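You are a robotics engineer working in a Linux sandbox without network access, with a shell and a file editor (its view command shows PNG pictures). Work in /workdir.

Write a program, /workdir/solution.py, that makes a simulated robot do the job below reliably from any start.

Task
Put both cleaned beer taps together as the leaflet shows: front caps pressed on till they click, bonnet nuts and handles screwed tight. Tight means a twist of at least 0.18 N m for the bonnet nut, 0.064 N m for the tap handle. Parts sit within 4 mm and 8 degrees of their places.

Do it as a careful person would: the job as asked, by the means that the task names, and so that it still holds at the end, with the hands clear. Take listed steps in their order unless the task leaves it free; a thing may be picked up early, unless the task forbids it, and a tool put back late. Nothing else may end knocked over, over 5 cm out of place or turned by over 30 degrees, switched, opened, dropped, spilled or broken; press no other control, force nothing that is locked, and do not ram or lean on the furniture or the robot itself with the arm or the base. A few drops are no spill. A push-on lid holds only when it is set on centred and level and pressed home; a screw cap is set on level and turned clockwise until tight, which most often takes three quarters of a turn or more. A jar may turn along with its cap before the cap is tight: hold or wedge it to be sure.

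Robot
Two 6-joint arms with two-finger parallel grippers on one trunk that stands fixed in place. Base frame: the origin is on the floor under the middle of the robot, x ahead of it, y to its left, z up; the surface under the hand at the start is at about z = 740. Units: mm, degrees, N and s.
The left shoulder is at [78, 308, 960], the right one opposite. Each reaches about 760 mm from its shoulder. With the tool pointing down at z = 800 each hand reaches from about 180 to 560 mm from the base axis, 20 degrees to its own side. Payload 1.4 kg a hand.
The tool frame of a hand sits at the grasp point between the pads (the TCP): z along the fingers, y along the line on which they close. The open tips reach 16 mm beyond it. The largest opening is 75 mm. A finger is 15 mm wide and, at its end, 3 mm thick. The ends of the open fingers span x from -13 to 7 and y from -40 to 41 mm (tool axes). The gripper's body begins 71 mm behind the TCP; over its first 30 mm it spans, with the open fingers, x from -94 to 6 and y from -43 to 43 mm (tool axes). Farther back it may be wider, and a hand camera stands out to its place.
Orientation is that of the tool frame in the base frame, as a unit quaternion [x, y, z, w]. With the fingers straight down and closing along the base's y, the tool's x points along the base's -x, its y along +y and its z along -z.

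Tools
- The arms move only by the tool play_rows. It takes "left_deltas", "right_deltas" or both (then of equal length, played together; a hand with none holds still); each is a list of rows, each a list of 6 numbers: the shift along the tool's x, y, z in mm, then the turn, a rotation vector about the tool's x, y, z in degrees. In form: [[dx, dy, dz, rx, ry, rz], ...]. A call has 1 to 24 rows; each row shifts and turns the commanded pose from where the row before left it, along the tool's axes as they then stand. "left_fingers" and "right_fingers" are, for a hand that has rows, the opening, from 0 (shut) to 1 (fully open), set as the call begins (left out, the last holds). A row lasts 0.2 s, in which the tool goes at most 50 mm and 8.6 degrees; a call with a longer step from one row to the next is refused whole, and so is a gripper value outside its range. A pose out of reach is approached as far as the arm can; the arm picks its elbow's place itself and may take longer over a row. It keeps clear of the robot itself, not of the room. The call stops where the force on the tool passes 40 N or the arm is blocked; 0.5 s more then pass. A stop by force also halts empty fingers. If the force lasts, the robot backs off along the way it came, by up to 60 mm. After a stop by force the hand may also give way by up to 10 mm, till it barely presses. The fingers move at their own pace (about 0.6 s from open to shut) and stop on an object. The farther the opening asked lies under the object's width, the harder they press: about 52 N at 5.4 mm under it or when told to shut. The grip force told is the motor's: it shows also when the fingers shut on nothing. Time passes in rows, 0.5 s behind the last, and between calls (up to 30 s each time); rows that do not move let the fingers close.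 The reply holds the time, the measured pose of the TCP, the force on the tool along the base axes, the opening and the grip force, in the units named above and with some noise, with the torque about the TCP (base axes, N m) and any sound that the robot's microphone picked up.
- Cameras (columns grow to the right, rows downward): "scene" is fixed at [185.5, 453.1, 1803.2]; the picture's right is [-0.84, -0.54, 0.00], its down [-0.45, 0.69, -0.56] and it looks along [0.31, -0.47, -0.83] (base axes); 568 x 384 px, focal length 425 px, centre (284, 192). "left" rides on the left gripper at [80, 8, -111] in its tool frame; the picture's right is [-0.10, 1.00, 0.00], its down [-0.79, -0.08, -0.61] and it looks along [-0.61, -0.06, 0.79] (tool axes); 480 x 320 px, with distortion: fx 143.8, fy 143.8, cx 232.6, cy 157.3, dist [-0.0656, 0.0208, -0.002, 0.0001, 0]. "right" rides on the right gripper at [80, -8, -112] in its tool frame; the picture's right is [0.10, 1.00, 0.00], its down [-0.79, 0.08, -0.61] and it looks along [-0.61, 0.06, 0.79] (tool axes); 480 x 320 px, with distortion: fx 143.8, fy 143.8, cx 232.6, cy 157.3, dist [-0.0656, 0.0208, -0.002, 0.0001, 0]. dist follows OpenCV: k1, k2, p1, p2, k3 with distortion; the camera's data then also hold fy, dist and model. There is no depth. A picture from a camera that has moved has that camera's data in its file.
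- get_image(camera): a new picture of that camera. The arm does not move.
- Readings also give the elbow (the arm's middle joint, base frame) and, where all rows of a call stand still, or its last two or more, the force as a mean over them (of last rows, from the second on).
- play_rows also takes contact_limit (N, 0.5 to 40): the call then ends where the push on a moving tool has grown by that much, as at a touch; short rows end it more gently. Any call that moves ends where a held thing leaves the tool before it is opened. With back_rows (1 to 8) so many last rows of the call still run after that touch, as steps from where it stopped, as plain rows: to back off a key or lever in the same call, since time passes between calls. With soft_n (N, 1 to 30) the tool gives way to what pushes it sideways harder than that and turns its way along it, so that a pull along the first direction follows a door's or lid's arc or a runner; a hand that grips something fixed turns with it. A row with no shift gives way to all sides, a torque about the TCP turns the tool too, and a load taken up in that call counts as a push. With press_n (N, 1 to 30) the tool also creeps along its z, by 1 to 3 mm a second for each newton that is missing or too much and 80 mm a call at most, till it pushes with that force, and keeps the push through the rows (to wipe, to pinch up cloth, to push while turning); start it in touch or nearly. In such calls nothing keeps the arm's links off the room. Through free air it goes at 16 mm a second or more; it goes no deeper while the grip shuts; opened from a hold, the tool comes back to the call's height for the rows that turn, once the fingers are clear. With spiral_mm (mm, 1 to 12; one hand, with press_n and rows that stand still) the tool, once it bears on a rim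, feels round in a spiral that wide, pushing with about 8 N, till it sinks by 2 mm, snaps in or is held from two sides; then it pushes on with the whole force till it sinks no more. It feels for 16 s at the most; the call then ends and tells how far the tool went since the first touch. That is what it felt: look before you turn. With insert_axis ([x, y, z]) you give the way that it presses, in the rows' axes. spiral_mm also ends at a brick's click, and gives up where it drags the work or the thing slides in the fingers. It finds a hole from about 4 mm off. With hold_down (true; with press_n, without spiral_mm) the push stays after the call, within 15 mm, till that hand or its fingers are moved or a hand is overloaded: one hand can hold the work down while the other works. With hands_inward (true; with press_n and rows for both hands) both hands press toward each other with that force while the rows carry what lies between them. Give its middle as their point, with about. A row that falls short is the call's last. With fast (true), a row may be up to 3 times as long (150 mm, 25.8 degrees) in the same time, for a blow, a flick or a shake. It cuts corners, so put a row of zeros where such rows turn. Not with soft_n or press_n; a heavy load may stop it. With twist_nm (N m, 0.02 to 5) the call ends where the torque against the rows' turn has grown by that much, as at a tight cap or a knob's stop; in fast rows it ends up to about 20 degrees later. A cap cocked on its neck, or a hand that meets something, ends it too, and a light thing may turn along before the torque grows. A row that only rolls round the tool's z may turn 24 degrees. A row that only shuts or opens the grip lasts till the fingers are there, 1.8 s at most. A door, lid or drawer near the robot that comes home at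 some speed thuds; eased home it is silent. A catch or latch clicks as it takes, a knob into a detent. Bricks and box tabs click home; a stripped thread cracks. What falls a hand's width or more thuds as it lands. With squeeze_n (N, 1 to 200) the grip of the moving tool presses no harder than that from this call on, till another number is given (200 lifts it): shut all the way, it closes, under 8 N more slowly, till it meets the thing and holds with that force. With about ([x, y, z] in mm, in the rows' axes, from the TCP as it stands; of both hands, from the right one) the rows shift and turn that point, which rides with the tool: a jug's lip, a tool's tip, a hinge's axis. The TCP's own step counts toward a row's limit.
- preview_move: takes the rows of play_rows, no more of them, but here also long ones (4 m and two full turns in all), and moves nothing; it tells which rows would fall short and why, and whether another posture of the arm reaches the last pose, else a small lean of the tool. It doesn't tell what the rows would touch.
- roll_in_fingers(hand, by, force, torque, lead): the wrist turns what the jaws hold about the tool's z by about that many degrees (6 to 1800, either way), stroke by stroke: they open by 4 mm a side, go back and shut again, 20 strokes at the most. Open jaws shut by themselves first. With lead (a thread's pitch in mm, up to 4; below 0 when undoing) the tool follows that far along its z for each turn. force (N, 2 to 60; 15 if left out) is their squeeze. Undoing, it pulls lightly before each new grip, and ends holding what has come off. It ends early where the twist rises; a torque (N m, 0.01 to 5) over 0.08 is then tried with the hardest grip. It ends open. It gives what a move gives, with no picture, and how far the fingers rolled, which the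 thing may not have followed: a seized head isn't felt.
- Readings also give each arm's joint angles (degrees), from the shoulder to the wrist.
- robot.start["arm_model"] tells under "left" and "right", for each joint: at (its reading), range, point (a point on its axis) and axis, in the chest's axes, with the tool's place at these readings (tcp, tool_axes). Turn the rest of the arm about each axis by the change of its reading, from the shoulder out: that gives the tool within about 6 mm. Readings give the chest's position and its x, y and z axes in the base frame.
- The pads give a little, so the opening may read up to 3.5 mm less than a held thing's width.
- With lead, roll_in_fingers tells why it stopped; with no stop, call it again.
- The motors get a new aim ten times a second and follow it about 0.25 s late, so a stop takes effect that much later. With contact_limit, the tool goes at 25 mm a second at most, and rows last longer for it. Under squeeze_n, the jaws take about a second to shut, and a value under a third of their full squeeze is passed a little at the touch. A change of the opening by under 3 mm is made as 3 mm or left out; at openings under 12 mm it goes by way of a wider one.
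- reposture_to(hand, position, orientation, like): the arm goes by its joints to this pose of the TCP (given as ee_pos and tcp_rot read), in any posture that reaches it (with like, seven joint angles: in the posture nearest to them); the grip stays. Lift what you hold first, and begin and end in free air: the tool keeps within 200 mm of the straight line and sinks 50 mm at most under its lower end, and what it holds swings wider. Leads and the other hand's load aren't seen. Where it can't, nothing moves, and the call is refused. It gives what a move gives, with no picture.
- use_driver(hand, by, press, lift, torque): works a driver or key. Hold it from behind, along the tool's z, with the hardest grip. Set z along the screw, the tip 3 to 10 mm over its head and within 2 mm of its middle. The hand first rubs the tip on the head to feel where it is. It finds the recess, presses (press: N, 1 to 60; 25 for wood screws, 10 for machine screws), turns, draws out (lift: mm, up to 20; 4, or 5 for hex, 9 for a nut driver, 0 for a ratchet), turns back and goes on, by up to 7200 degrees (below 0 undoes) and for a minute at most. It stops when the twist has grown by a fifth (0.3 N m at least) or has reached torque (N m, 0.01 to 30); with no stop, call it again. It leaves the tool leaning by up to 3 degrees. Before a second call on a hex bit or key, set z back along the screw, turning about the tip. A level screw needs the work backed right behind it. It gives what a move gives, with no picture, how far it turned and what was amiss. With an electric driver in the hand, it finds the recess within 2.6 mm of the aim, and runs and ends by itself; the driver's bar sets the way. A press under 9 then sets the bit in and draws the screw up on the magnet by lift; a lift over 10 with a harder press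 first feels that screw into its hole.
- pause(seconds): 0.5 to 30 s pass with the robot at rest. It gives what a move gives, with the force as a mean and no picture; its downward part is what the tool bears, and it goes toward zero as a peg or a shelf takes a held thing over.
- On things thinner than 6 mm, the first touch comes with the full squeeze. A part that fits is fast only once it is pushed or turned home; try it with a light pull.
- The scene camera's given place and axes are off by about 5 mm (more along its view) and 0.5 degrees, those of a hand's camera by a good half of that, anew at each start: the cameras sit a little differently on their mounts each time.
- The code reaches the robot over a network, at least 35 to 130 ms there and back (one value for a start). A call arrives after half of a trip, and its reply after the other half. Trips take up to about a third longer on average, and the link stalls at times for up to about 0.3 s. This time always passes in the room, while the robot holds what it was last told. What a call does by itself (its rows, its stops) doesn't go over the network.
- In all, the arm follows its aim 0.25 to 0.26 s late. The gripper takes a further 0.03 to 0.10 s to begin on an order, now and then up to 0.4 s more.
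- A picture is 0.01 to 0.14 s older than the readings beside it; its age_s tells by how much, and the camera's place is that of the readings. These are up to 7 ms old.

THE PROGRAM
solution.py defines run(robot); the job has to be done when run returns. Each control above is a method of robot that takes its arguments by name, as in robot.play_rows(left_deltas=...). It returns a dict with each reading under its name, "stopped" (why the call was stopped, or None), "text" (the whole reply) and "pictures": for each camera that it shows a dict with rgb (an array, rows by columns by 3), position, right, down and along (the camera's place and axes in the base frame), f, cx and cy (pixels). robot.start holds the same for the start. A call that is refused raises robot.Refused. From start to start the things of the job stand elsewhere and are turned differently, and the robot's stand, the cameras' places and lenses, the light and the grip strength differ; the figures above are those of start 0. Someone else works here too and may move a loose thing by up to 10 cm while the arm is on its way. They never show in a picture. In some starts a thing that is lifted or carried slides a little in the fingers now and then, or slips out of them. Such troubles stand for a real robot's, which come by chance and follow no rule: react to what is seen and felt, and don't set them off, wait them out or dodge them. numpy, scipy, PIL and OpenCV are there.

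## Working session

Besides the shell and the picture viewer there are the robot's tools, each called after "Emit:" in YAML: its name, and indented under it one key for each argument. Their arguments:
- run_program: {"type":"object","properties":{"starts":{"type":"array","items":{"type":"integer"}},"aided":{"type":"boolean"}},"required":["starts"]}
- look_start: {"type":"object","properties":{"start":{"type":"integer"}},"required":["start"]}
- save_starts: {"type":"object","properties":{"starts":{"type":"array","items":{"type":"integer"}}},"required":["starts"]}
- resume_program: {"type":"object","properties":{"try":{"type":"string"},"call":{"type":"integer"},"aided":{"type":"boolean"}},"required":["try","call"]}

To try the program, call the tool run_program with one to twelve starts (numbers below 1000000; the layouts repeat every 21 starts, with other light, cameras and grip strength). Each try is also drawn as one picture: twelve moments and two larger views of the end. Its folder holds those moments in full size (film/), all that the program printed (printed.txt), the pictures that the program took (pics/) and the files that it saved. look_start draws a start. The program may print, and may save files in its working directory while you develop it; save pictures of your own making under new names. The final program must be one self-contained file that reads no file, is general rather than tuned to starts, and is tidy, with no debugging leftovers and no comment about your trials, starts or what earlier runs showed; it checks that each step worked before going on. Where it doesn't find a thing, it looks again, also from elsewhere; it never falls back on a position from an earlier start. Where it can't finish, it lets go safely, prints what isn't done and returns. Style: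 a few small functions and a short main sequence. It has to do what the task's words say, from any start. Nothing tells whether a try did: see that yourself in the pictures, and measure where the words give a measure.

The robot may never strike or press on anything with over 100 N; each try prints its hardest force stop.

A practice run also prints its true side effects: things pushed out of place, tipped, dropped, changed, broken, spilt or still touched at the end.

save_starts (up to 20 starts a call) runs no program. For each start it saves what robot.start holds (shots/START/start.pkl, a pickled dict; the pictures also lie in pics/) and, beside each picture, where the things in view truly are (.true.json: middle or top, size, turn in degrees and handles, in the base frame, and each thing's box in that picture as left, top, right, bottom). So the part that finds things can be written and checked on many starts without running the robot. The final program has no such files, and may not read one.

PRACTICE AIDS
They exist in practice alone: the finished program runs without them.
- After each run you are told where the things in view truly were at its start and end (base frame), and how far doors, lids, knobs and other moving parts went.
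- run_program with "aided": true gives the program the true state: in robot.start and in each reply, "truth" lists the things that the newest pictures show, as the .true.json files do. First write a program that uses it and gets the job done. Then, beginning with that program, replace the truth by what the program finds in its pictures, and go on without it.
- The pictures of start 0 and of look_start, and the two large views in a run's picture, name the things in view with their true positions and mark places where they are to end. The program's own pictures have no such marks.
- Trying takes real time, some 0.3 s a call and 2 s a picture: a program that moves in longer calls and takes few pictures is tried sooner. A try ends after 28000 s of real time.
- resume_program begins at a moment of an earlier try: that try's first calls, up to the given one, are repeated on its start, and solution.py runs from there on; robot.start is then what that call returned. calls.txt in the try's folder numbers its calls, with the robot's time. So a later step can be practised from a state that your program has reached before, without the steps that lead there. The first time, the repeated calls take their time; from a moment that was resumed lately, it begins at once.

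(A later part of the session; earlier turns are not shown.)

```bash
cd /workdir && cat mk.sh && wc -l src/*.py && cat src/base.py src/models.py
```

```text
#!/bin/sh
cd /workdir/src; for f in base vision models arm move find bench plan job "$@"; do cat $f.py; done > ../solution.py; cd ..; python3 -c "import ast;ast.parse(open('solution.py').read())" && wc -l solution.py
   114 src/aid.py
    37 src/aid5.py
   145 src/arm.py
   142 src/arm0.py
    96 src/base.py
   151 src/bench.py
    28 src/e1.py
    30 src/e10.py
    19 src/e11.py
    31 src/e12.py
    37 src/e2.py
    47 src/e3.py
    46 src/e4.py
    32 src/e5.py
    34 src/e6.py
    28 src/e7.py
    39 src/e8.py
    35 src/e9.py
   183 src/find.py
   262 src/job.py
   103 src/job0.py
    11 src/m0.py
   113 src/models.py
   149 src/move.py
   175 src/plan.py
    19 src/rec.py
     2 src/st.py
   210 src/vision.py
  2318 total
import collections
import contextlib
import copy
import functools
import itertools

import cv2
import numpy as np
from scipy.linalg import block_diag
from scipy.ndimage import gaussian_filter1d
from scipy.spatial import ConvexHull
from scipy.spatial.distance import cdist
from scipy.spatial.transform import Rotation

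# ---------------------------------------------------------------- geometry

X, Y, Z = np.eye(3)
RANDOM = np.random.default_rng(0)


def vec(*v):
    return np.array(v, float)


def norm(v):
    return np.sqrt(np.einsum("...i,...i", v, v))


def unit(v):
    return v / np.maximum(norm(v), 1e-12)[..., None]


def turn(rotvec):
    """Rotation matrix of a rotation vector in degrees."""
    return cv2.Rodrigues(np.radians(np.asarray(rotvec, float)))[0]


def turn_of(R):
    return Rotation.from_matrix(R).as_rotvec(degrees=True)


def frame(p=(0, 0, 0), R=np.eye(3)):
    T = np.eye(4)
    T[:3, :3], T[:3, 3] = R, p
    return T


def spin(rotvec):
    return frame(R=turn(rotvec))


inv = np.linalg.inv


def apply(T, points):
    return np.asarray(points, float) @ T[:3, :3].T + T[:3, 3]


def local(T, points):
    """The points in the frame T."""
    return (points - T[:3, 3]) @ T[:3, :3]


def shifted(T, by):
    return frame(T[:3, 3] + by, T[:3, :3])


def nudged(T, step, pivot=None):
    """T turned by step[3:] about the pivot (else its own origin) and shifted by step[:3], along the outer axes."""
    pivot = T[:3, 3] if pivot is None else pivot
    R = turn(step[3:])
    return frame(pivot + R @ (T[:3, 3] - pivot) + step[:3], R @ T[:3, :3])


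def step_to(A, B):
    """The step for which nudged(A, step) is B."""
    return np.r_[B[:3, 3] - A[:3, 3], turn_of(B[:3, :3] @ A[:3, :3].T)]


def pace(poses, speed):
    """Places on a way through the poses (1.5 is midway between the second and third), at most speed apart, eased."""
    steps = [step_to(A, B) for A, B in zip(poses, poses[1:])]
    ends = np.cumsum([0] + [max(norm(s[:3]), norm(s[3:]) * 5.5, .01) for s in steps])
    eased = np.sin(np.linspace(-np.pi / 2, np.pi / 2, int(ends[-1] / speed * 1.5) + 3)[1:]) / 2 + .5
    return np.interp(eased * ends[-1], ends, range(len(ends)))


def between(keys, places):
    return np.transpose([np.interp(places, range(len(keys)), column) for column in np.transpose(keys)])


def tool(p, yaw=0, pitch=0):
    """Tool pose whose z leans by pitch from straight down toward the heading yaw."""
    return frame(p, turn(Z * yaw) @ turn(-Y * pitch) @ np.diag([-1., 1, -1]))


# ---------------------------------------------------------------- the station, the parts and the gripper
# The station's frame has its origin on the table, midway between the taps' necks; x points away from the robot.

LEFT, RIGHT = 1, -1
TAP_Y, BORE_Z, NECK_TOP, SPIGOT_X = 58, 100.5, 126.5, -29
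BAR_TOP, SLOT_X, SLOT_Y = 128, 55.1, 112
TRAY_Y, TRAY_TOP = 300, 10
UNSEEN = (ANY, 0)


def span(middle, half):
    return middle - half, middle + half


def station_side(side):
    y, tray = side * TAP_Y, side * TRAY_Y
    return [
        box((-175, 54.7), span(tray, 100), (1, TRAY_TOP), NOT_GREEN),
        box(span(-60, 11.9), span(tray + 60, 11.9), (9, 30.3), ANY, .7),
        box(span(12, 9.8), span(tray - 40, 14.8), (9, 28.3), ANY, .7),
        box((-144, -106.5), span(tray + 60, 3.5), (9, 21.5), ANY, .5),
        rod((12, tray + 60, 9), (12, tray + 60, 22), 3.5, *UNSEEN, sides=8),
        box(span(-123, 12), span(tray, 9), (9, 17), *UNSEEN),
        rod((55, side * 100, 5), (55, side * 100, 76), 9, ANY, .3),
        box(span(SLOT_X, 3.5), span(side * SLOT_Y, 7.7), (BAR_TOP - 1, BAR_TOP + .2)),
        rod((35.3, y, BORE_Z), (41, y, BORE_Z), 17.1, ANY, .5),
        rod((-21.3, y, BORE_Z), (36, y, BORE_Z), 13.9),
        rod((SPIGOT_X + 1, y, BORE_Z), (-20, y, BORE_Z), 9.7, ANY, .5),
        rod((SPIGOT_X, y, BORE_Z), (-27, y, BORE_Z), 8.2),
        rod((0, y, BORE_Z), (0, y, NECK_TOP), 12),
        rod((0, y, NECK_TOP - 1), (0, y, NECK_TOP + .2), 9, ANY, .5),
        rod((21.3, y, 90), (4.8, y, 46), 6, ANY, .5),
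        box((15, 37), (y + side * 14, y + side * 32), (82, 105), *UNSEEN)]


STATION = Shape([box((-8.6, 91.1), span(0, 140), (1.5, 5.5), ANY, .7), box((40.2, 70), span(0, 134.7), (74.8, BAR_TOP))]
                + station_side(LEFT) + station_side(RIGHT))


def turned(profile, *look):
    """Convex body of revolution about z, from pairs of a height and a radius."""
    rings = [rod(Z * a, Z * b, (r, s)).corners for (a, r), (b, s) in zip(profile, profile[1:])]
    return Solid(np.unique(np.vstack(rings).round(6), axis=0), *look)


def hole(at, radius):
    return rod(Z * at * .9, Z * (at + np.sign(at) * .2), radius, DARK)


class Kind:
    """A kind of part; it goes on along its -z. It lies at one of the tilts; a round one looks alike all round its z."""

    def __init__(self, name, solids, width, tilts, round=True):
        self.name, self.shape, self.width, self.tilts, self.round = name, Shape(solids), width, tilts, round
        self.like, self.corners = (self,), np.vstack([s.corners for s in solids])
        self.half = self.corners[:, 2].max().round()
        heights = np.linspace(-self.half + width / 4, self.half - width / 4, 5)
        self.balls = np.array([(0, 0, z, min(width * .6, 25)) for z in heights])


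BRASS = vec(.9, .1, -1)
PISTON = Kind("piston", [box(span(0, 5.5), span(0, 5.5), (-26, 15), BRASS), rod(Z * 14, Z * 34, 3.5, ANY, .6),
                         rod(Z * -25.9, Z * -34, (5.3, 1.5), ANY, .5), box((4, 5.7), span(0, 2.5), (-7.5, .5), DARK)], 11, [90], False)
CAP = Kind("front cap", [turned([(10, 11), (8, 13.2), (-10, 13.2)]), hole(-10, 10.3)], 26.5, [0, 90, 180])
LEVER = Kind("ball lever", [rod(Z * -6, Z * 34, 3.9), rod(Z * -34, Z * -16, 2.5, ANY, .5),
                            turned([(-11 - 8 * np.cos(a), 8 * np.sin(a)) for a in np.linspace(.35, 2.65, 7)])], 8, [84])
WASHER = Kind("ball washer", [rod(Z * -6, Z * 6, 8), hole(6, 4.4), hole(-6, 4.4)], 16, [0, 35, 90])
NUT = Kind("bonnet nut", [turned([(-11, 16.2), (8.5, 16.2), (11, 14)]), hole(11, 4.6), hole(-11, 12.3)], 32.5, [0, 90, 180])
COLLAR = Kind("brass collar", [rod(Z * -6, Z * 6, 10), hole(6, 4.6), hole(-6, 4.6)], 20, [0, 35, 90])
HANDLE = Kind("tap handle", [turned([(-47, 8), (28, 12.8), (38, 12.5), (44, 9.5), (47, 5)]), hole(-47, 4.3)], 20, [86.5])
BADGE = Kind("badge", [rod((-3, 0, 10.7), (3, 0, 10.7), 24.8, sides=32), box(span(0, 2.8), span(0, 7), (-35.5, -12))],
             49.6, [90], False)
RINGS = WASHER.like = COLLAR.like = WASHER, COLLAR
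CUPS = NUT.like = CAP.like = NUT, CAP
KEYED = PISTON, LEVER, BADGE
AHEAD = spin(-Y * 90)

PAD = vec(1, 0, 9)
FINGER = [(7, 16, 1.5), (-3.5, 16, 1.5), (7, -14, 6.3), (-29, -14, 3), (7, -54, 22.5), (-60, -54, 20)]


@functools.lru_cache(None)
def gripper(opening):
    """What the gripper hides from its own camera."""
    solids = [box((-96, 10), span(0, 46), (-92, -68), *UNSEEN), rod((-44, 0, -220), (-44, 0, -90), 31, *UNSEEN, sides=10),
              box((-96, 10), span(0, opening / 2 + 27), (-74, -52), *UNSEEN)]
    for side, piece in itertools.product((LEFT, RIGHT), (FINGER[:4], FINGER[2:])):
        solids.append(Solid([(x, side * (opening / 2 + y), z) for x, z, thick in piece for y in (0, thick)], *UNSEEN))
    return Shape(solids)


def gripper_edges(side):
    """The edges that the open gripper shows to its own camera; the right one mirrors the left."""
    both = [[(7.6, 36.4, 8.7), (7.6, 39.3, -43.3)], [(-8.9, 36.9, 8.7), (-40.9, 38.4, -29.3)],
            [(7.6, 38.7, 14.7), (7.6, 43.8, -13.7), (7.6, 60, -53), (7.6, 60.7, -61.3)]]
    lines = both + [np.multiply(line, (1, -1, 1)) for line in both] + [
        [(-38.5, 27.4, -86), (-38.5, 27.4, -108)], [(-35, -26.6, -86), (-35, -26.6, -108)],
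        [(3, -56, -66.8), (-29, -56, -66.8)], [(7.1, -2, -74.7), (7.1, -22, -74.7)], [(7.1, 5, -64.6), (7.1, 26, -64.6)]]
    return Shape([], [edge(*np.multiply(ends, (1, side, 1))) for line in lines for ends in zip(line, line[1:])])


@functools.lru_cache(None)
def hand_balls(side, opening):
    """Balls (x, y, z, radius) that cover the hand: fingers, slide, motor, and the camera on its rod."""
    finger = [(x, 1, 15, 1) for x in (6, 1.5, -2.5)] + [(x, 1.5, 8, 2) for x in (5, -1, -8)] + [(x, 2, 0, 3) for x in (4, -5, -14)]
    finger += [(x, 3, -10, 4) for x in (3, -10, -22)] + [(x, 4.5, -22, 6) for x in (2, -15, -31)]
    finger += [(x, 7, -37, 9) for x in (-1, -22, -42)] + [(x, 11, -57, 12) for x in range(-2, -90, -20)]
    balls = [(x, way * (opening / 2 + y), z, r) for x, y, z, r in finger for way in (1, -1)]
    balls += [(x, y, -80, 12) for x in range(-4, -90, -20) for y in (-33, -11, 11, 33) if x in (-4, -84) or abs(y) > 20]
    balls += [(-44, 0, z, 30) for z in range(-100, -190, -20)] + [(-44, 0, -220, 42)]
    return np.array(balls + [(x, side * 5, -120, 9) for x in range(-5, 70, 16)] + [(86, side * 8, -120, 17)], float)
```

```bash
cd /workdir && cat src/job.py && cat src/aid.py
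```

```text
# ---------------------------------------------------------------- the job

SEARCH = [(0, 0), (-1.5, 0), (1.5, 0), (0, 1), (0, -1), (-3, 0), (3, 0)]
FINGER_TIP = vec(-3.5, 0, 16)
THREADS = {NUT: (133, 4.4), HANDLE: (184, 5)}  # height at which it is turned, and how far it goes down


def grasp(arm, kind, squeeze=200):
    arm.fingers(0, squeeze)
    if abs(arm.width - kind.width) > 4:
        raise Trouble(f"the fingers missed the {kind.name}")


def let_go(arm, kind):
    arm.rest()
    arm.fingers(kind.width + PLAY)
    if arm.held:
        arm.held.pose = arm.pose @ arm.held.in_hand
        arm.held.in_hand = arm.held = None
    arm.note_exit(-arm.pose[:3, 2], 40)
    arm.withdraw()


def pick(bench, part, plan):
    """Comes down on the part in stages, finding it anew at each, and takes it."""
    arm, kind, pictures = plan.arm, part.kind, []
    part.pose = plan.pose
    arm.withdraw()
    arm.fingers(kind.width + PLAY)
    bench.travel(arm, RAISE @ part.pose @ plan.grip @ BACK)
    arm.note_exit(unit(Z - arm.pose[:3, 2]), 0)
    for height, tolerance in ((25, (2, 2, 4)), (4, (1.5, 1.5, 3)), (0, (1.2, 1.2, .8))):
        pictures.append(bench.look(arm, part))
        found = locate(pictures, kind, plan.pose, 1.5)
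        if locate(pictures[-1:], kind, found.pose, .5).support < .25:
            bench.forget(part)
            raise Trouble(f"the {kind.name} is not where it was")
        part.pose = found.pose
        goal = frame(Z * height) @ part.pose @ plan.grip
        if height:
            arm.line(goal, 14)
        arm.settle(goal, tolerance, lean=2 if height else 1.2)
    part.sure = False
    grasp(arm, kind)
    bench.look(arm, part)
    part.in_hand = part.gripped = inv(arm.pose) @ part.pose
    part.in_hand[1, 3], arm.held = 0, part
    arm.note_exit(Z, 30)
    arm.withdraw()


def put_down(bench, arm, spot):
    part = arm.held
    pose = placing(bench, arm, part, inv(part.in_hand), spot)[1]
    bench.travel(arm, RAISE @ pose @ inv(part.in_hand))
    arm.note_exit(Z, 0)
    for height in (6, -1.5):
        bench.watch(arm)
        arm.line(frame(Z * height) @ pose @ inv(part.in_hand), 6)
    let_go(arm, part.kind)
    part.pose = pose


def fetch(bench, seat):
    """Gets a part for the seat into a hand, by way of the table if it lies badly; gives the arm."""
    for arm in bench.arms.values():
        if arm.held:
            return arm
    part = bench.choose(seat.kind, seat.side)
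    for _ in range(4):
        plan = plan_fetch(bench, part, seat)
        if plan.arm is None:
            break
        pick(bench, part, plan)
        if plan.target is seat:
            return plan.arm
        put_down(bench, plan.arm, plan.target)
        bench.inspect(part)
        if not part.sure or part.kind is not seat.kind:
            raise Trouble(f"the {seat.kind.name} did not stay where it was put")
    part.sure = False
    raise Trouble(f"no way to take the {seat.kind.name}")


def aim(bench, arm, goal, tip):
    """Steers the held part by sight until its tip is where it is in the goal pose."""
    part, tolerance = arm.held, .7 + .7 * abs(goal[:3, 2])
    for _ in range(4):
        bench.watch(arm)
        error = abs(step_to(goal @ frame(tip), part.pose @ frame(tip)))
        if (error < np.r_[tolerance * 1.3, 2.5, 2.5, 2.5]).all():
            return
        arm.settle(goal @ inv(part.in_hand), tolerance, apply(part.in_hand, tip), 2)


def insert(bench, arm, seat):
    """Feels the held part into its mouth and brings it to its depth."""
    part, tip, entry = arm.held, -Z * seat.face, min(seat.depth + 4, 13)
    mouth = placing(bench, arm, part, inv(part.in_hand), seat)[1]

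    def hand(*key):
        return mouth @ seat.offer(inv(part.in_hand), *key)

    def reached(depth):
        end = local(mouth, apply(arm.pose @ part.in_hand, tip))
        return -end[2] > depth and norm(end[:2]) < 4.5

    for aside, across in SEARCH:
        leaning = seat.aside + aside, across, seat.lean
        bench.travel(arm, hand(-seat.lift, *leaning))
        bench.watch(arm)
        arm.rest()
        arm.note_exit(mouth[:3, 2], 0)
        arm.line(hand(-5, *leaning), 8)
        aim(bench, arm, hand(-3, *leaning) @ part.in_hand, tip)
        keys = [(-3, *leaning), (0, *leaning), (7, aside, across, seat.lean), (entry, 0, 0, 0)]
        arm.follow([hand(*key) for key in between(keys, np.interp(range(1, 36), (0, 3, 21, 35), range(4)))])
        if reached(3) and seat.depth > 10:
            arm.line(hand(seat.depth + 4 * (seat.kind is not PISTON)), 4)
        if reached(max(seat.depth - 4, 3)):
            return
    raise Trouble(f"the {part.kind.name} does not go on")


def press_cap(arm):
    """Presses harder and harder until the cap clicks; the soft wrist passes on a hard push only along the hand."""
    q, tip, along = arm.q, arm.held.in_hand[:3, 3], arm.pose[:3, 2]
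    arm.snapped, force = False, np.zeros(3)
    for push in range(13, 36, 3):
        last, force = force, 11 * X + (push - 11) * along / along[0]
        arm.play([q + arm.bearing(q, f, tip) for f in between([last, force], (.3, .7, 1, 1, 1))])
        if arm.snapped:
            break
    arm.play([q + arm.bearing(q, f, tip) for f in np.linspace(force, 0, 6)])
    if not arm.snapped:
        raise Trouble("the front cap does not click")


def check(bench, arm, part, pose):
    """Makes sure by a picture that the part sits in this pose."""
    part.pose, part.fitted, axis = pose, False, pose[:3, 2]
    match = Match([bench.look(arm, part)], part.kind.shape, pose, np.diag(np.r_[.5 + 3.5 * abs(axis * Z), 1, 1, .01]))
    if match.support < .25:
        bench.forget(part)
        raise Trouble(f"the {part.kind.name} is not at its place")
    if abs(match.step[2]) > 2.8:
        part.pose, part.sure = match.pose, True
        raise Trouble(f"the {part.kind.name} does not sit right")
    part.fitted = True


def put_on(bench, seat):
    arm = fetch(bench, seat)
    part = arm.held
    insert(bench, arm, seat)
    if seat.kind is CAP:
        press_cap(arm)
    let_go(arm, seat.kind)
    check(bench, arm, part, seat.pose())
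    seat.part = part


def push_home(bench, seat):
    """Pushes the piston to its stop with the shut fingers."""
    def finger(x):
        return tool((x, seat.side * TAP_Y, BORE_Z - 10), 0, 40) @ frame(-FINGER_TIP)

    arm = min(bench.arms.values(), key=lambda arm: awkward(bench, arm, np.array([finger(-85), finger(-42)]), 0, seat.part).sum())
    bench.travel(arm, finger(-88))
    bench.look(arm)
    arm.fingers(0)
    arm.note_exit(-X, 0)
    arm.settle(finger(-75), (3, 1, 2))
    for x in (-50, -22):
        bench.look(arm)
        arm.line(finger(x), 4)
    end = apply(arm.pose, FINGER_TIP)[0]
    arm.withdraw()
    if abs(end + 39) > 3.5:
        raise Trouble("the piston is not at its stop")
    seat.part.pose = seat.pose(27)


def screw(bench, seat):
    """Turns the part stroke by stroke until the twist stays well above that of free turning."""
    part, (height, drop) = seat.part, THREADS[seat.kind]
    arm, poses = plan_strokes(bench, part, vec(*seat.mouth[:2, 3], height))
    arm.fingers(part.kind.width + PLAY)
    bench.travel(arm, poses[0] @ BACK)
    bench.look(arm)
    arm.note_exit(-arm.pose[:3, 2], 0)
    arm.line(poses[0], 12)
    bench.look(arm)
    pieces, twists, high = np.split(poses[1:], len(poses) // 3), [], 0
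    for n in range(100):
        if n % len(pieces) == 0:
            if n:
                arm.fingers(part.kind.width + PLAY)
                arm.follow(poses[::-1])
            arm.settle(poses[0], 2, lean=3)
            arm.rest()
            grasp(arm, part.kind, 28)
        arm.follow(pieces[n % len(pieces)], relax=False)
        twists.append(arm.reply[arm.name + "_wrist_torque"][2])
        free = np.median(twists[n % len(pieces):-1:len(pieces)] or [.2])
        high = (high + 1) * (twists[-1] > min(free + .2, .4))
        if high == 2:
            let_go(arm, part.kind)
            return check(bench, arm, part, seat.pose(drop))
    raise Trouble(f"the {part.kind.name} does not get tight")


def recover(bench):
    """Gets the hands out of tight places after a trouble, and gives up a part that has slipped out."""
    for arm in bench.arms.values():
        arm.rest()
        if arm.held and arm.width < arm.held.kind.width / 2:
            bench.forget(arm.held)
            arm.held, bench.stale = None, True
        if arm.exit and not arm.held:
            arm.fingers(arm.width + PLAY)
        arm.withdraw()


def attempt(bench, action, seat):
    for tries_left in range(5, -1, -1):
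        try:
            recover(bench) if tries_left < 5 else None
            return action(bench, seat)
        except Trouble as trouble:
            print(f"{seat.name}: {trouble}")
            if not tries_left:
                raise


def leaflet():
    """The steps in their order: the left tap, the right tap, the badges."""
    tap = [(PISTON, push_home), (CAP,), (LEVER,), (WASHER,), (NUT, screw), (COLLAR,), (HANDLE, screw)]
    parts = [(Seat(kind, side), after) for side in (LEFT, RIGHT) for kind, *after in tap] + [(Seat(BADGE, side), []) for side in (LEFT, RIGHT)]
    return [(action, seat) for seat, after in parts for action in (put_on, *after)]


def clear_hands(bench):
    """Lays down what is still in a hand and takes both hands out of the way."""
    for arm in sorted(bench.arms.values(), key=lambda arm: not arm.held):
        with contextlib.suppress(Trouble):
            recover(bench)
            if arm.held:
                spots = free_spots(bench, arm.held)
                put_down(bench, arm, min(spots, key=lambda spot: placing(bench, arm, arm.held, inv(arm.held.in_hand), spot)[0]))
            bench.route(arm, arm.home)


def run(robot):
    bench, steps = Bench(robot), leaflet()
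    try:
        while steps:
            attempt(bench, *steps[0])
            steps.pop(0)
    except Trouble:
        print("Not done:", ", ".join(dict.fromkeys(seat.name for _, seat in steps)))
    clear_hands(bench)


# ================================================================ dev only
import pickle, time, traceback, zlib, base64
KINDS = {'valve piston': PISTON, 'front cap': CAP, 'ball lever': LEVER, 'ball washer': WASHER, 'bonnet nut': NUT, 'brass collar': COLLAR, 'tap handle': HANDLE, 'beer badge': BADGE, 'water badge': BADGE}
BYNAME = {k.name: k for k in KINDS.values()}
class Rec:
    def __init__(s, robot):
        s._r = robot; s.start = robot.start; s.n = 0; s.Refused = robot.Refused; s.log = []; s.lines = []; s.states = {}; s.truth = robot.start.get('truth', []); s.t = 0; s.O = None
    def __getattr__(s, name):
        f = getattr(s._r, name)
        def g(**kw):
            try: r = f(**kw)
            except s.Refused as e: say('REFUSED', name, e); raise
            s.n += 1; s.t = r.get('time_s', s.t); s.truth = r.get('truth', s.truth)
            s.log.append((s.n, name, kw, {k: v for k, v in r.items() if k != 'pictures'}))
            odd = [l for l in r.get('text', '').splitlines() if not l.startswith(('left', 'right', 'time_s', 'chest'))] if name != 'get_image' else []
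            if odd or r.get('stopped'): say('   !', name, r.get('stopped'), *odd)
            return r
        return g
    def save(s):
        pickle.dump(dict(log=s.log, O=s.O, states=s.states, start={k: v for k, v in s.start.items() if k != 'pictures'}), open('log.pkl', 'wb'))
        open('dev.txt', 'w').write('\n'.join(s.lines) + '\n')
def fmt(v, n=1): return '[' + ' '.join(f'{x:.{n}f}' for x in np.ravel(v)) + ']'
def ang(T): return f"y{np.degrees(np.arctan2(T[1,2],T[0,2])):.0f}p{np.degrees(np.arccos(-T[2,2])):.0f}r{np.degrees(np.arcsin(T[2,1])):.0f}"
def say(*a): REC.lines.append(f'{REC.n} {REC.t:.0f}s ' + ' '.join(map(str, a)))
def origin(truth):
    lv = [t['centre'] for t in truth if t['name'] == 'ball lever']
    return np.array([lv[0][0] + 60, lv[0][1] - (360 if lv[0][1] > 0 else -240), 740.]) if lv else None
def tr(P, place=None):
    place = P.place if place is None else place
    T = [t for t in REC.truth if KINDS.get(t['name']) in P.kind.like]
    if not T or REC.O is None: return '-'
    t = min(T, key=lambda t: norm(t['centre'] - REC.O - place))
    return f"T{'' if KINDS[t['name']] is P.kind else t['name']}{fmt(t['centre'] - REC.O, 0)}y{t['yaw']:.0f}t{t.get('tilt', 0):.0f}"
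def wrap(owner, name, after=None, before=None):
    f = owner[name] if isinstance(owner, dict) else getattr(owner, name)
    def g(*a, **k):
        if before: before(*a, **k)
        r = f(*a, **k)
        if after: after(r, *a, **k)
        return r
    owner.__setitem__(name, g) if isinstance(owner, dict) else setattr(owner, name, g)
def state(b, steps):
    idx = lambda p: b.parts.index(p) if p in b.parts else None
    return copy.deepcopy(dict(n=REC.n, O=REC.O, left=len(steps), walls=zlib.compress(np.uint8(b.walls.clip(0, 250)).tobytes()), surveys=b.surveys, stale=b.stale,
        parts=[dict(vars(p), kind=p.kind.name) for p in b.parts], seat=idx(steps[0][1].part) if steps else None,
        arms={s: dict({k: v for k, v in vars(a).items() if k not in ('robot', 'reply')}, chain=vars(a.chain), model={k: v for k, v in vars(a.model).items() if k != 'chain'}, held=idx(a.held)) for s, a in b.arms.items()}))
def revive(st, robot):
    def make(c, d, **k):
        o = c.__new__(c); o.__dict__.update(d, **k); return o
    b = make(Bench, dict(surveys=st['surveys'], stale=st['stale'], walls=np.float32(np.frombuffer(zlib.decompress(st['walls']), np.uint8)).reshape(GRID.shape[:2])))
    b.parts = [make(Part, d, kind=BYNAME[d['kind']]) for d in st['parts']]; b.arms = {}
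    for s, d in st['arms'].items():
        chain = make(Chain, d['chain'])
        b.arms[s] = make(Arm, d, robot=robot, chain=chain, model=make(Calibration, d['model'], chain=chain), held=None if d['held'] is None else b.parts[d['held']])
    steps = leaflet()[len(leaflet()) - st['left']:]
    if st['seat'] is not None: steps[0][1].part = b.parts[st['seat']]
    return b, steps
def trace():
    G = globals()
    def pic(p, b, a, *at):
        REC.log[-1][3]['pic'] = (a.name, p.pose, a.pose, a.width, a.model.support, [(q.kind.name, q.pose, q in at) for q in b.parts])
        if a.model.support < .4: say('   unplaced', a.name, f'{a.model.support:.2f}')
    wrap(Bench, 'look', pic)
    wrap(Bench, 'survey', lambda r, b: say('survey', *[f'{p.kind.name.split()[-1]}{fmt(p.place, 0)}{p.support:.2f}' for p in b.parts if not p.fitted]))
    wrap(Bench, 'inspect', lambda r, b, p: say('  inspect', p.kind.name, 'sure' if p.sure else 'GONE', fmt(p.place), fmt(p.pose[:3, 2], 2), f'{p.support:.2f}', tr(p)))
    wrap(G, 'plan_fetch', lambda r, b, p, s: say('  plan', f'{r.cost:.1f}', r.arm and (r.arm.name + ' ' + ang(r.pose @ r.grip) + ('' if r.target is s else ' DETOUR ' + fmt(r.target.pose[:3, 3], 0) + fmt(r.target.pose[:3, 2])))))
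    wrap(G, 'grasp', lambda r, a, k, sq=200: sq == 200 and say('  grasp', a.width, fmt(apply(a.pose, PAD))))
    wrap(G, 'pick', lambda r, b, p, pl: say('  picked', fmt(p.place), tr(p), 'Gerr', fmt(step_to(inv(pl.grip), p.in_hand))))
    def watched(m, b, a):
        p = a.held; old = getattr(p, 'g0', p.gripped); p.g0 = p.gripped
        if abs(old - p.gripped).max() > .01 and REC.n - getattr(p, 'n0', 0) < 60: say('   SLID', fmt(step_to(old, p.gripped)), fmt(p.place), tr(p))
        p.n0 = REC.n; REC.watch = f'{m.support:.2f}'
    wrap(Bench, 'watch', watched)
    wrap(G, 'aim', lambda r, b, a, goal, tip: say('  aim', fmt(step_to(goal @ frame(tip), a.held.pose @ frame(tip))), REC.watch, fmt(a.held.place), tr(a.held), ang(a.pose)))
    def inserted(r, b, a, s): say('  in', fmt(step_to(s.pose(), a.pose @ a.held.in_hand)[:3]))
    wrap(G, 'insert', inserted)
    wrap(Arm, 'withdraw', None, lambda a: a.held and a.exit and a.held.place[2] > 90 and say('   out from', fmt((a.pose @ a.held.in_hand)[:3, 3])))
    wrap(G, 'check', lambda r, b, a, p, T: say('  check', tr(p), REC.match))
    wrap(Match, '__init__', lambda r, m, *a, **k: setattr(REC, 'match', f'{m.support:.2f} {fmt(m.step[:3])}'))
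    wrap(G, 'plan_strokes', lambda r, *a: say('  strokes', r[0].name, ang(r[1][0]), len(r[1])))
    def ran(r, a, path, relax=True):
        if not relax:
            if 'twist' not in REC.lines[-1]: say('  twist')
            REC.lines[-1] += f" {a.reply[a.name + '_wrist_torque'][2] * 100:.0f}"
    wrap(Arm, 'run', ran)
    wrap(G, 'push_home', lambda r, b, s: say('  pushed', tr(s.part)))
    wrap(G, 'recover', None, lambda b: say('TROUBLE', REC.trouble, REC.match))
    wrap(Trouble, '__init__', lambda r, t, *a: setattr(REC, 'trouble', a and a[0]))
def begin(robot):
    global REC
    REC = Rec(robot); REC.match = REC.trouble = ''; trace()
    if 'STATES' not in globals():
        REC.O = origin(REC.truth); return Bench(REC), leaflet()
    now = robot.start if 'left_ee_pos' in robot.start else robot.pause(seconds=.5)
    sts = pickle.loads(zlib.decompress(base64.b64decode(STATES)))
    key = min(sts, key=lambda k: sum(norm(d['q'] - np.array(now[d['name'] + '_joint angles'])[JOINTS]) for d in sts[k]['arms'].values()))
    st = sts[key]; REC.n, REC.O = st['n'] + (now is not robot.start), st['O']; print('from', key)
    b, steps = revive(st, REC)
    for a in b.arms.values(): a.read(now)
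    return b, steps
def run(robot):
    t = time.time()
    try:
        bench, steps = begin(robot); stop = globals().get('STOP', 99)
        try:
            while steps and stop:
                REC.states[len(leaflet()) - len(steps)] = state(bench, steps); say(f'#{len(leaflet()) - len(steps)}', steps[0][0].__name__, steps[0][1].name)
                attempt(bench, *steps[0]); steps.pop(0); stop -= 1
        except Trouble: print('NOT DONE', steps[0][1].name); say('NOT DONE', REC.trouble)
        clear_hands(bench); say('END')
    except Exception: traceback.print_exc(); say(traceback.format_exc())
    REC.save(); print('real', round(time.time() - t), 'cpu', round(time.process_time()))
```

```bash
cd /workdir && cat src/plan.py src/bench.py
```

```text
# ---------------------------------------------------------------- planning grips

SPINS = np.array([spin(Z * angle) for angle in range(0, 360, 10)])
LEANS = np.array([tool((0, 0, 0), 0, angle) @ frame(-PAD) for angle in range(-180, 180, 5)])
SIDES = SPINS[::18]
ENDS = spin(X * 90) @ SIDES
RIM = np.array([spin(X * angle) @ side for angle in range(-40, 41, 10) for side in SIDES])
SPOTS = np.array([(x, y, 0) for y in (0, 60, -60, 120, -120) for x in (-160, -205)], float)
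RAISE, BACK = frame(Z * 30), frame(-Z * 30)

# Ways to hold a part: how the jaws lie on it, where along its z, how far apart, how much higher at the most, and at what cost.
HOLDS = {PISTON: [(SIDES, 10, 11, 5, 0), (SIDES, 25, 7, 4, 6)],
         CAP: [(SPINS, 2, 26.5, 5, 0)],
         LEVER: [(SPINS, 22, 8, 6, 0)],
         WASHER: [(SPINS, 3, 16, 5, 0), (ENDS, 0, 12, 13, 10)],
         NUT: [(SPINS, 2, 32.5, 5, 0)],
         COLLAR: [(SPINS, 3, 20, 5, 0), (ENDS, 0, 12, 13, 10)],
         HANDLE: [(SPINS, -20, 20, 5, 0), (SPINS, -33, 18, 5, 3), (SPINS, 0, 22, 5, 3), (SPINS, 25, 25, 5, 12)],
         BADGE: [(RIM, 10.7, 49.6, 9, 0)]}
Grip = collections.namedtuple("Grip", "cost tool width away")  # the tool's pose in the part's frame; the way in and out
Plan = collections.namedtuple("Plan", "cost arm pose grip target")


def finger_tips(opening):
    return np.array([(x, y * opening / 2 + thick, 16, 0) for x in (7, -3.5) for y in (1, -1) for thick in (0, y * 3)])


class Seat:
    """Where a part goes on. Its leading end (face from its middle) comes from lift above the mouth,
    meets the rim leaning and a little aside, and straightens as it goes depth in."""

    def __init__(self, kind, side):
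        y = side * TAP_Y
        spigot, stem = frame((SPIGOT_X, y, BORE_Z)) @ AHEAD, frame((.5, y, 164))
        self.mouth, self.face, self.lift, self.lean, self.aside, self.depth = {
            PISTON: (spigot, 26, 22, 10, -2.2, 24),
            CAP: (spigot, 10, 22, -4, -1, 6),
            LEVER: (frame((0, y, 105)), 34, 36, 0, 0, 9),
            WASHER: (stem, 6, 20, -8, -2.5, 39),
            NUT: (stem, 11, 22, -8, -2.5, 41.6),
            COLLAR: (stem, 6, 20, -8, -2.5, 24),
            HANDLE: (stem, 47, 20, -8, -2.5, 6),
            BADGE: (frame((SLOT_X, side * SLOT_Y, BAR_TOP)), 35.5, 22, 8, -2.2, 16)}[kind]
        self.kind, self.side, self.part = kind, side, None
        self.name = f"{'left' if side == LEFT else 'right'} {kind.name}"

    def pose(self, deeper=0):
        return self.mouth @ frame(Z * (self.face - self.depth - deeper))

    def offer(self, grip, depth, aside=0, across=0, lean=0):
        """The tool's pose in the mouth's frame; aside is the way in which the hand slides off when it is blocked."""
        slide = unit(grip[:3, 2] * (1, 1, 0))
        axis = np.cross(Z, slide)
        return frame(slide * aside + axis * across - Z * depth, turn(axis * lean)) @ frame(Z * self.face) @ grip

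    def ways(self, grip):
        """For each way to turn the part about its axis: the mouth's pose, and poses that the tool has to pass."""
        mouths = self.mouth @ (SIDES if self.kind is LEVER else SPINS[:1] if self.kind in KEYED else SPINS)
        keys = [self.offer(grip, depth, self.aside, 0, self.lean) for depth in (-self.lift, 0)] + [self.offer(grip, self.depth)]
        return mouths, mouths[:, None] @ keys


class Spot:
    """A pose in which a part can lie on the table; it may be let go short of that by a tilt about the jaws' line."""

    def __init__(self, kind, pose, tilt=0):
        self.kind, self.pose, self.tilt = kind, pose, tilt

    def ways(self, grip):
        poses = self.pose @ (SPINS if self.kind.round else SPINS[:1]) @ spin(grip[:3, 1] * self.tilt)
        tips = apply(grip, finger_tips(self.kind.width + PLAY)[:, :3])
        poses[:, 2, 3] = -np.minimum((poses[:, 2, :3] @ self.kind.corners.T).min(1), (poses[:, 2, :3] @ tips.T).min(1) - 2)
        poses = poses[poses[:, 2, 3] < self.pose[2, 3] + 7]
        return poses, np.stack([RAISE @ poses @ grip, poses @ grip], 1)


def awkward(bench, arm, poses, opening, part):
    """How awkward each tool pose is for the arm; endless where it is out of reach or touches something but the part."""
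    q, margin = arm.model.rough(poses)
    balls, room = hand_balls(arm.side, round(opening)), np.zeros(margin.shape)
    room[margin > 1] = (bench.gaps(poses[margin > 1], balls, part, 16) / (1 + .06 * norm(balls[:, :3] - PAD))).min(1)
    pitch, roll = np.degrees(np.arccos(-poses[..., 2, 2].clip(-1, 1))), np.degrees(np.arcsin(poses[..., 2, 1].clip(-1, 1)))
    cost = (15 / margin.clip(1) + 1.5 / room.clip(.01) + ((pitch - 45) / 20) ** 2 + (roll / 20) ** 2
            + ((q[..., 4] - 90) / 60) ** 2 + (q[..., 5] / 90) ** 2)
    return np.where(room > .05, cost, np.inf)


def grips(bench, arm, part, pose, hold):
    """The ways to take the part in this pose with this hold, the best first; after a miss, others get their turn."""
    turns, along, width, highest, further = hold
    poses = pose @ frame(Z * along) @ turns[:, None] @ LEANS
    poses = poses[(poses[..., 2, 2] < -.3) & (arm.model.rough(poses)[1] > 0)]
    rise = sum(bench.gaps(frame(Z * up) @ poses, finger_tips(width + PLAY), part, 2).min(1) < 1.5 for up in range(highest + 1))
    poses, rise = poses[rise <= highest], rise[rise <= highest]
    poses[:, 2, 3] += rise

    def trouble(poses):
        return awkward(bench, arm, poses, width + PLAY, part)

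    cost = trouble(poses) * .6 + rise / 3 + further + RANDOM.uniform(0, 3 * part.misses, len(poses))
    poses, cost = poses[cost < 100], cost[cost < 100]
    above = (trouble(RAISE @ poses) + trouble(RAISE @ poses @ BACK)) / 5
    behind = (trouble(poses @ BACK) + trouble(poses @ BACK @ BACK)) / 5 + (np.inf if part.in_holder else 3)
    cost, tools, found = cost + np.minimum(above, behind), inv(pose) @ poses, {}
    for i in np.argsort(cost)[:(cost < 100).sum()]:
        look = tools[i, :3, :3] if part.kind in KEYED and part.in_holder else tools[i, 2, :3]
        found.setdefault(tuple(look.round(1).flat), Grip(cost[i], tools[i], width, Z if above[i] < behind[i] else -poses[i, :3, 2]))
    return list(found.values())[:60]


def placing(bench, arm, part, grip, width, target):
    """The cost of the best way to bring the part to a seat or spot with this grip, and the target's pose for it."""
    poses, keys = target.ways(grip)
    cost = awkward(bench, arm, keys, width + 8, part).mean(1)
    return (cost.min(), poses[cost.argmin()]) if len(cost) else (np.inf, None)


def best_plan(bench, part, pose, targets):
    """The best plan to bring the part from this pose to one of the targets, each given with a further cost."""
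    best = Plan(np.inf, None, None, None, None)
    alike = [pose, pose @ spin(X * 180)][:1 + (part.kind in RINGS)]
    for hold, arm, pose in itertools.product(HOLDS[part.kind], bench.arms.values(), alike):
        for grip, (further, target) in itertools.product(grips(bench, arm, part, pose, hold) if hold[-1] < best.cost else [], targets):
            if grip.cost + further + 1 < best.cost:
                cost = grip.cost + further + placing(bench, arm, part, grip.tool, grip.width, target)[0]
                best = min(best, Plan(cost, arm, pose, grip, target), key=lambda plan: plan.cost)
    return best


def free_spots(bench, part, seat):
    """Spots on the free table, each with the cost of going on from there to the seat."""
    kind, spots = part.kind, []
    room = cdist(SPOTS, [other.place for other in bench.parts if other is not part] + [Z * 999]).min(1).clip(0, 110)
    for place, rest in itertools.product(SPOTS[np.argsort(-room, kind="stable")[[0, 2]]], rests(kind, 45)):
        if not .2 < abs(rest[2, 2]) < .99:
            pose = resting(kind, rest, place)
            far = 60 + 10 * rest[0, 2] + 30 * max(-rest[2, 2], 0)
            cost = 6 + min(best_plan(bench, Part(kind, pose), pose, [(0, seat)]).cost, far) + 4 * (abs(rest[2, 2]) < .2)
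            spots += [(cost + abs(tilt) / 4, Spot(kind, pose, tilt)) for tilt in ((0, -22, 22) if kind in CUPS + RINGS else (0,))]
    return sorted(spots, key=lambda spot: spot[0])


def plan_fetch(bench, part, seat):
    """The plan to take the part straight to its seat, or else to a spot from which that is easier."""
    direct = best_plan(bench, part, part.pose, [(0, seat)])
    if direct.cost < 22:
        return direct
    return min(direct, best_plan(bench, part, part.pose, free_spots(bench, part, seat)), key=lambda plan: plan.cost)


def cramped(bench):
    """The lying parts that will be hard to take once the taps are built."""
    built = copy.copy(bench)
    built.parts = bench.parts + [Part(kind, Seat(kind, side).pose()) for kind in (CAP, NUT, HANDLE) for side in (LEFT, RIGHT)]

    def cost(bench, part):
        return min([grip.cost for arm in bench.arms.values() for grip in grips(bench, arm, part, part.pose, HOLDS[part.kind][0])] + [99])

    return [part for part in bench.parts if part.kind in RINGS + CUPS and cost(built, part) > cost(bench, part) + 8]


def plan_strokes(bench, part, point):
    """The arm and the tool poses, 7.5 degrees apart, of the best stroke to turn the part clockwise."""
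    best = (np.inf, None, None)
    for arm, pitch in itertools.product(bench.arms.values(), (35, 45, 55)):
        poses = np.array([tool(point, yaw, pitch) @ frame(-PAD) for yaw in np.arange(105, -106, -7.5)])
        cost = np.maximum(*(awkward(bench, arm, poses @ back, part.kind.width + WIDE, part) for back in (np.eye(4), BACK)))
        for count in (13, 10, 7):
            for i in range(len(poses) - count + 1):
                best = min(best, (cost[i:i + count].max() + 80 / count, arm, poses[i:i + count]), key=lambda plan: plan[0])
    if best[1] is None:
        raise Trouble("no room to turn it")
    return best[1:]


# ---------------------------------------------------------------- what stands where, and ways past it

PLAY, WIDE = 11, 14  # by how much the jaws open wider than a part, to take it and to swing round it
VIEWS = np.array([(yaw, pitch) for yaw in range(-90, 91, 10) for pitch in range(-10, 71, 10)])
SURVEY = [(-170, 420, 260, 10), (40, 420, 260, 20), (-70, 300, 210, 20), (60, 200, 260, 20), (110, 20, 270, 55), (-150, 110, 260, 10)]
NEAR_VIEWS = [(-35, 45, .27), (0, 20, 0), (35, 45, .27)]


class Bench:
    """The two arms and the parts that are known."""

    def __init__(self, robot):
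        station = find_station(Picture(robot.start["pictures"]["scene"]))
        self.arms = {side: Arm(robot, side, station) for side in (LEFT, RIGHT)}
        self.parts = [Part(kind, pose) for kind, pose in holders(LEFT) + holders(RIGHT)]
        self.walls, self.surveys, self.stale = np.maximum(150 - GRID[..., 0], 0), 0, True
        for arm in self.arms.values():
            arm.reposture(arm.model.solve(arm.home))

    def gaps(self, poses, balls, but=None, most=24):
        """The gap between each ball and anything else, for each pose of the balls' frame."""
        points = (balls[:, :3] @ poses[:, :3, :3].transpose(0, 2, 1) + poses[:, None, :3, 3]).reshape(-1, 3)
        reach = most + balls[:, 3].max()
        i, j = np.int32((points - GRID[0, 0])[:, :2] / CELL).clip(0, np.subtract(self.walls.shape, 1)).T
        gaps = np.min([points[:, 2], STATION.gaps(points, reach), np.maximum(self.walls[i, j], points[:, 2] - 270)], 0)
        for part in self.parts:
            if part.in_hand is None and part is not but:
                gaps = np.minimum(gaps, part.kind.shape.gaps(local(part.pose, points), reach))
        return (gaps.reshape(-1, len(balls)) - balls[:, 3]).clip(None, most)

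    def route(self, arm, goal):
        """Goes to the goal by the shortest way that keeps well clear."""
        arm.withdraw()
        start, balls = arm.pose, hand_balls(arm.side, round(arm.width))
        if arm.held:
            balls = np.vstack([balls, np.c_[apply(arm.held.in_hand, arm.held.kind.balls[:, :3]), arm.held.kind.balls[:, 3]]])

        def stops(pose, q):
            poses = np.array([shifted(pose, vec(-back, 0, up)) for back in (0, 50, 110) for up in (0, 40, 90, 160)][1:])
            poses = np.vstack([poses, [pose @ frame(-Z * 50)]])
            return [(pose, q)] + [(T, arm.model.solve(T)) for T in poses[arm.model.rough(poses)[1] > 2]]

        leaving, coming = stops(start, arm.q), stops(goal, arm.model.solve(goal))
        ends, best = self.gaps(np.array([start, goal]), balls).min(1), (-np.inf,)
        ways = [tuple(zip(leaving[0], a, b, coming[0])) for a in leaving for b in coming]
        for way, keys in sorted(ways, key=lambda way: norm(np.diff(np.array(way[0])[:, :3, 3], axis=0)).sum()):
            poses = np.array([arm.model.tool(q) for q in between(keys, pace(way, 18))])
            gaps, away = self.gaps(poses, balls).min(1), cdist(poses[:, :3, 3], [start[:3, 3], goal[:3, 3]])
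            spare = (gaps - np.minimum((ends - 1.5 + away / 8).min(1), 20)).min()
            if spare > 0:
                return arm.run(between(keys, pace(way, 40)))
            if spare > best[0] and gaps.min() > min(*ends, 4) - 2:
                best = spare, way, keys
        if len(best) == 1:
            raise Trouble("no clear way")
        arm.run(between(best[2], pace(best[1], 15)))

    def travel(self, arm, goal):
        """Takes one arm to the goal; the other stands aside first."""
        other = self.arms[-arm.side]
        if norm((other.pose - other.aside)[:3, 3]) > 60:
            self.route(other, other.aside)
        self.route(arm, goal)

    def look(self, arm, *at):
        """A picture in which all but the given parts count as screens."""
        if arm.held:
            arm.held.pose = arm.pose @ arm.held.in_hand
        picture = arm.picture([(part.kind.shape, part.pose, 1.5) for part in self.parts])
        picture.screens += [(STATION, np.eye(4), -1)] + [(part.kind.shape, part.pose, 0) for part in self.parts if part not in at]
        return picture

    def glance(self, arm, point, distance, yaw, pitch, slant=.14):
        """Turns the hand's camera on the point, from as near to this yaw and pitch as it can; tells whether it could."""
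        poses = np.array([tool((0, 0, 0), *view) for view in VIEWS])
        poses[:, :3, 3] = point - poses[:, :3, :3] @ (arm.model.mount()[:3, 3] + distance * unit(vec(-slant, 0, 1)))
        margin = arm.model.rough(poses)[1]
        heading = np.degrees(np.arctan2(*(point - apply(arm.model.base, arm.chain.points[0]))[1::-1]))
        cost = norm((VIEWS - (heading + yaw, pitch)) * (.6, 1)) + 60 / margin.clip(1)
        usable = (margin > 2) & (self.gaps(poses, hand_balls(arm.side, round(arm.width))).min(1) > 16)
        for pose in poses[usable][np.argsort(cost[usable])[:3]]:
            with contextlib.suppress(Trouble):
                self.travel(arm, pose)
                return True
        return False

    def survey(self):
        """Looks over the bench with both hands for the loose parts, from other places each time."""
        loose, pictures = [part for part in self.parts if not part.fitted], []
        for side, arm in self.arms.items():
            self.travel(arm, arm.home)
            arm.fingers(75)
            pictures.append(self.look(arm, *loose))
            for x, y, distance, pitch in SURVEY:
                dx, dy, yaw = RANDOM.normal(size=3) * 20 * min(self.surveys, 2)
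                if self.glance(arm, vec(x + dx, side * y + dy, 0), distance, yaw, pitch):
                    pictures.append(self.look(arm, *loose))
        pictures = [picture for picture in pictures if picture.placed]
        if len(pictures) < 4:
            raise Trouble("the station is not in sight")
        self.walls, self.parts = find_parts(pictures, [part for part in self.parts if part.fitted])
        self.surveys, self.stale = self.surveys + 1, False

    def forget(self, part):
        """Gives up a part that is not where it was; if it was clearly there, the bench has changed."""
        self.parts.remove(part)
        self.stale |= part.support > .4

    def inspect(self, part):
        """Makes sure of a lying part's kind and pose from near by."""
        arm = min(self.arms.values(), key=lambda arm: norm(part.place - apply(arm.model.base, arm.chain.points[0])))
        if arm.width < 70:
            arm.withdraw()
            arm.fingers(75)
        pictures = [self.look(arm, part) for view in NEAR_VIEWS if self.glance(arm, part.place, 120 + part.kind.half, *view)]
        if pictures:
            found = identify(pictures, part.kind, part.pose)
            if found.support < .36 or any(found.overlaps(other) for other in self.parts if other.sure and other is not part):
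                return self.forget(part)
            part.kind, part.pose, part.support = found.kind, found.pose, found.support
        part.sure = True

    def choose(self, kind, side):
        """A loose part of this kind, best one from this side."""
        for _ in range(8):
            likely = [part for part in self.parts if not part.fitted and part.kind in ((kind,) if part.sure else kind.like)]
            if self.stale or not likely:
                self.survey()
                continue
            part = min(likely, key=lambda part: (part.kind is not kind, 200 * part.misses - side * part.place[1]))
            if not part.sure:
                self.inspect(part)
            if part.sure and part.kind is kind:
                return part
        raise Trouble(f"no {kind.name} found")

    def watch(self, arm):
        """Finds how the held part sits in the fingers, also if it has slid."""
        part, R = arm.held, arm.pose[:3, :3]
        picture, pose = self.look(arm, part), arm.pose @ part.gripped
        ray = unit(pose[:3, 3] - picture.eye)
        across = (np.eye(3) - np.outer(ray, ray)) @ R
        firm, slid = (Match([picture], part.kind.shape, pose, block_diag(across * shifts, R * turns), apply(arm.pose, PAD))
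                      for shifts, turns in (((.7, .5, .7), (.7, 2, .7)), ((4, .5, 4), (1, 9, 1))))
        if slid.support > max(firm.support + .07, .4):
            firm, part.gripped = slid, inv(arm.pose) @ slid.pose
        part.pose = firm.pose if firm.support > .25 else pose
        part.in_hand = inv(arm.pose) @ part.pose
        return firm
```

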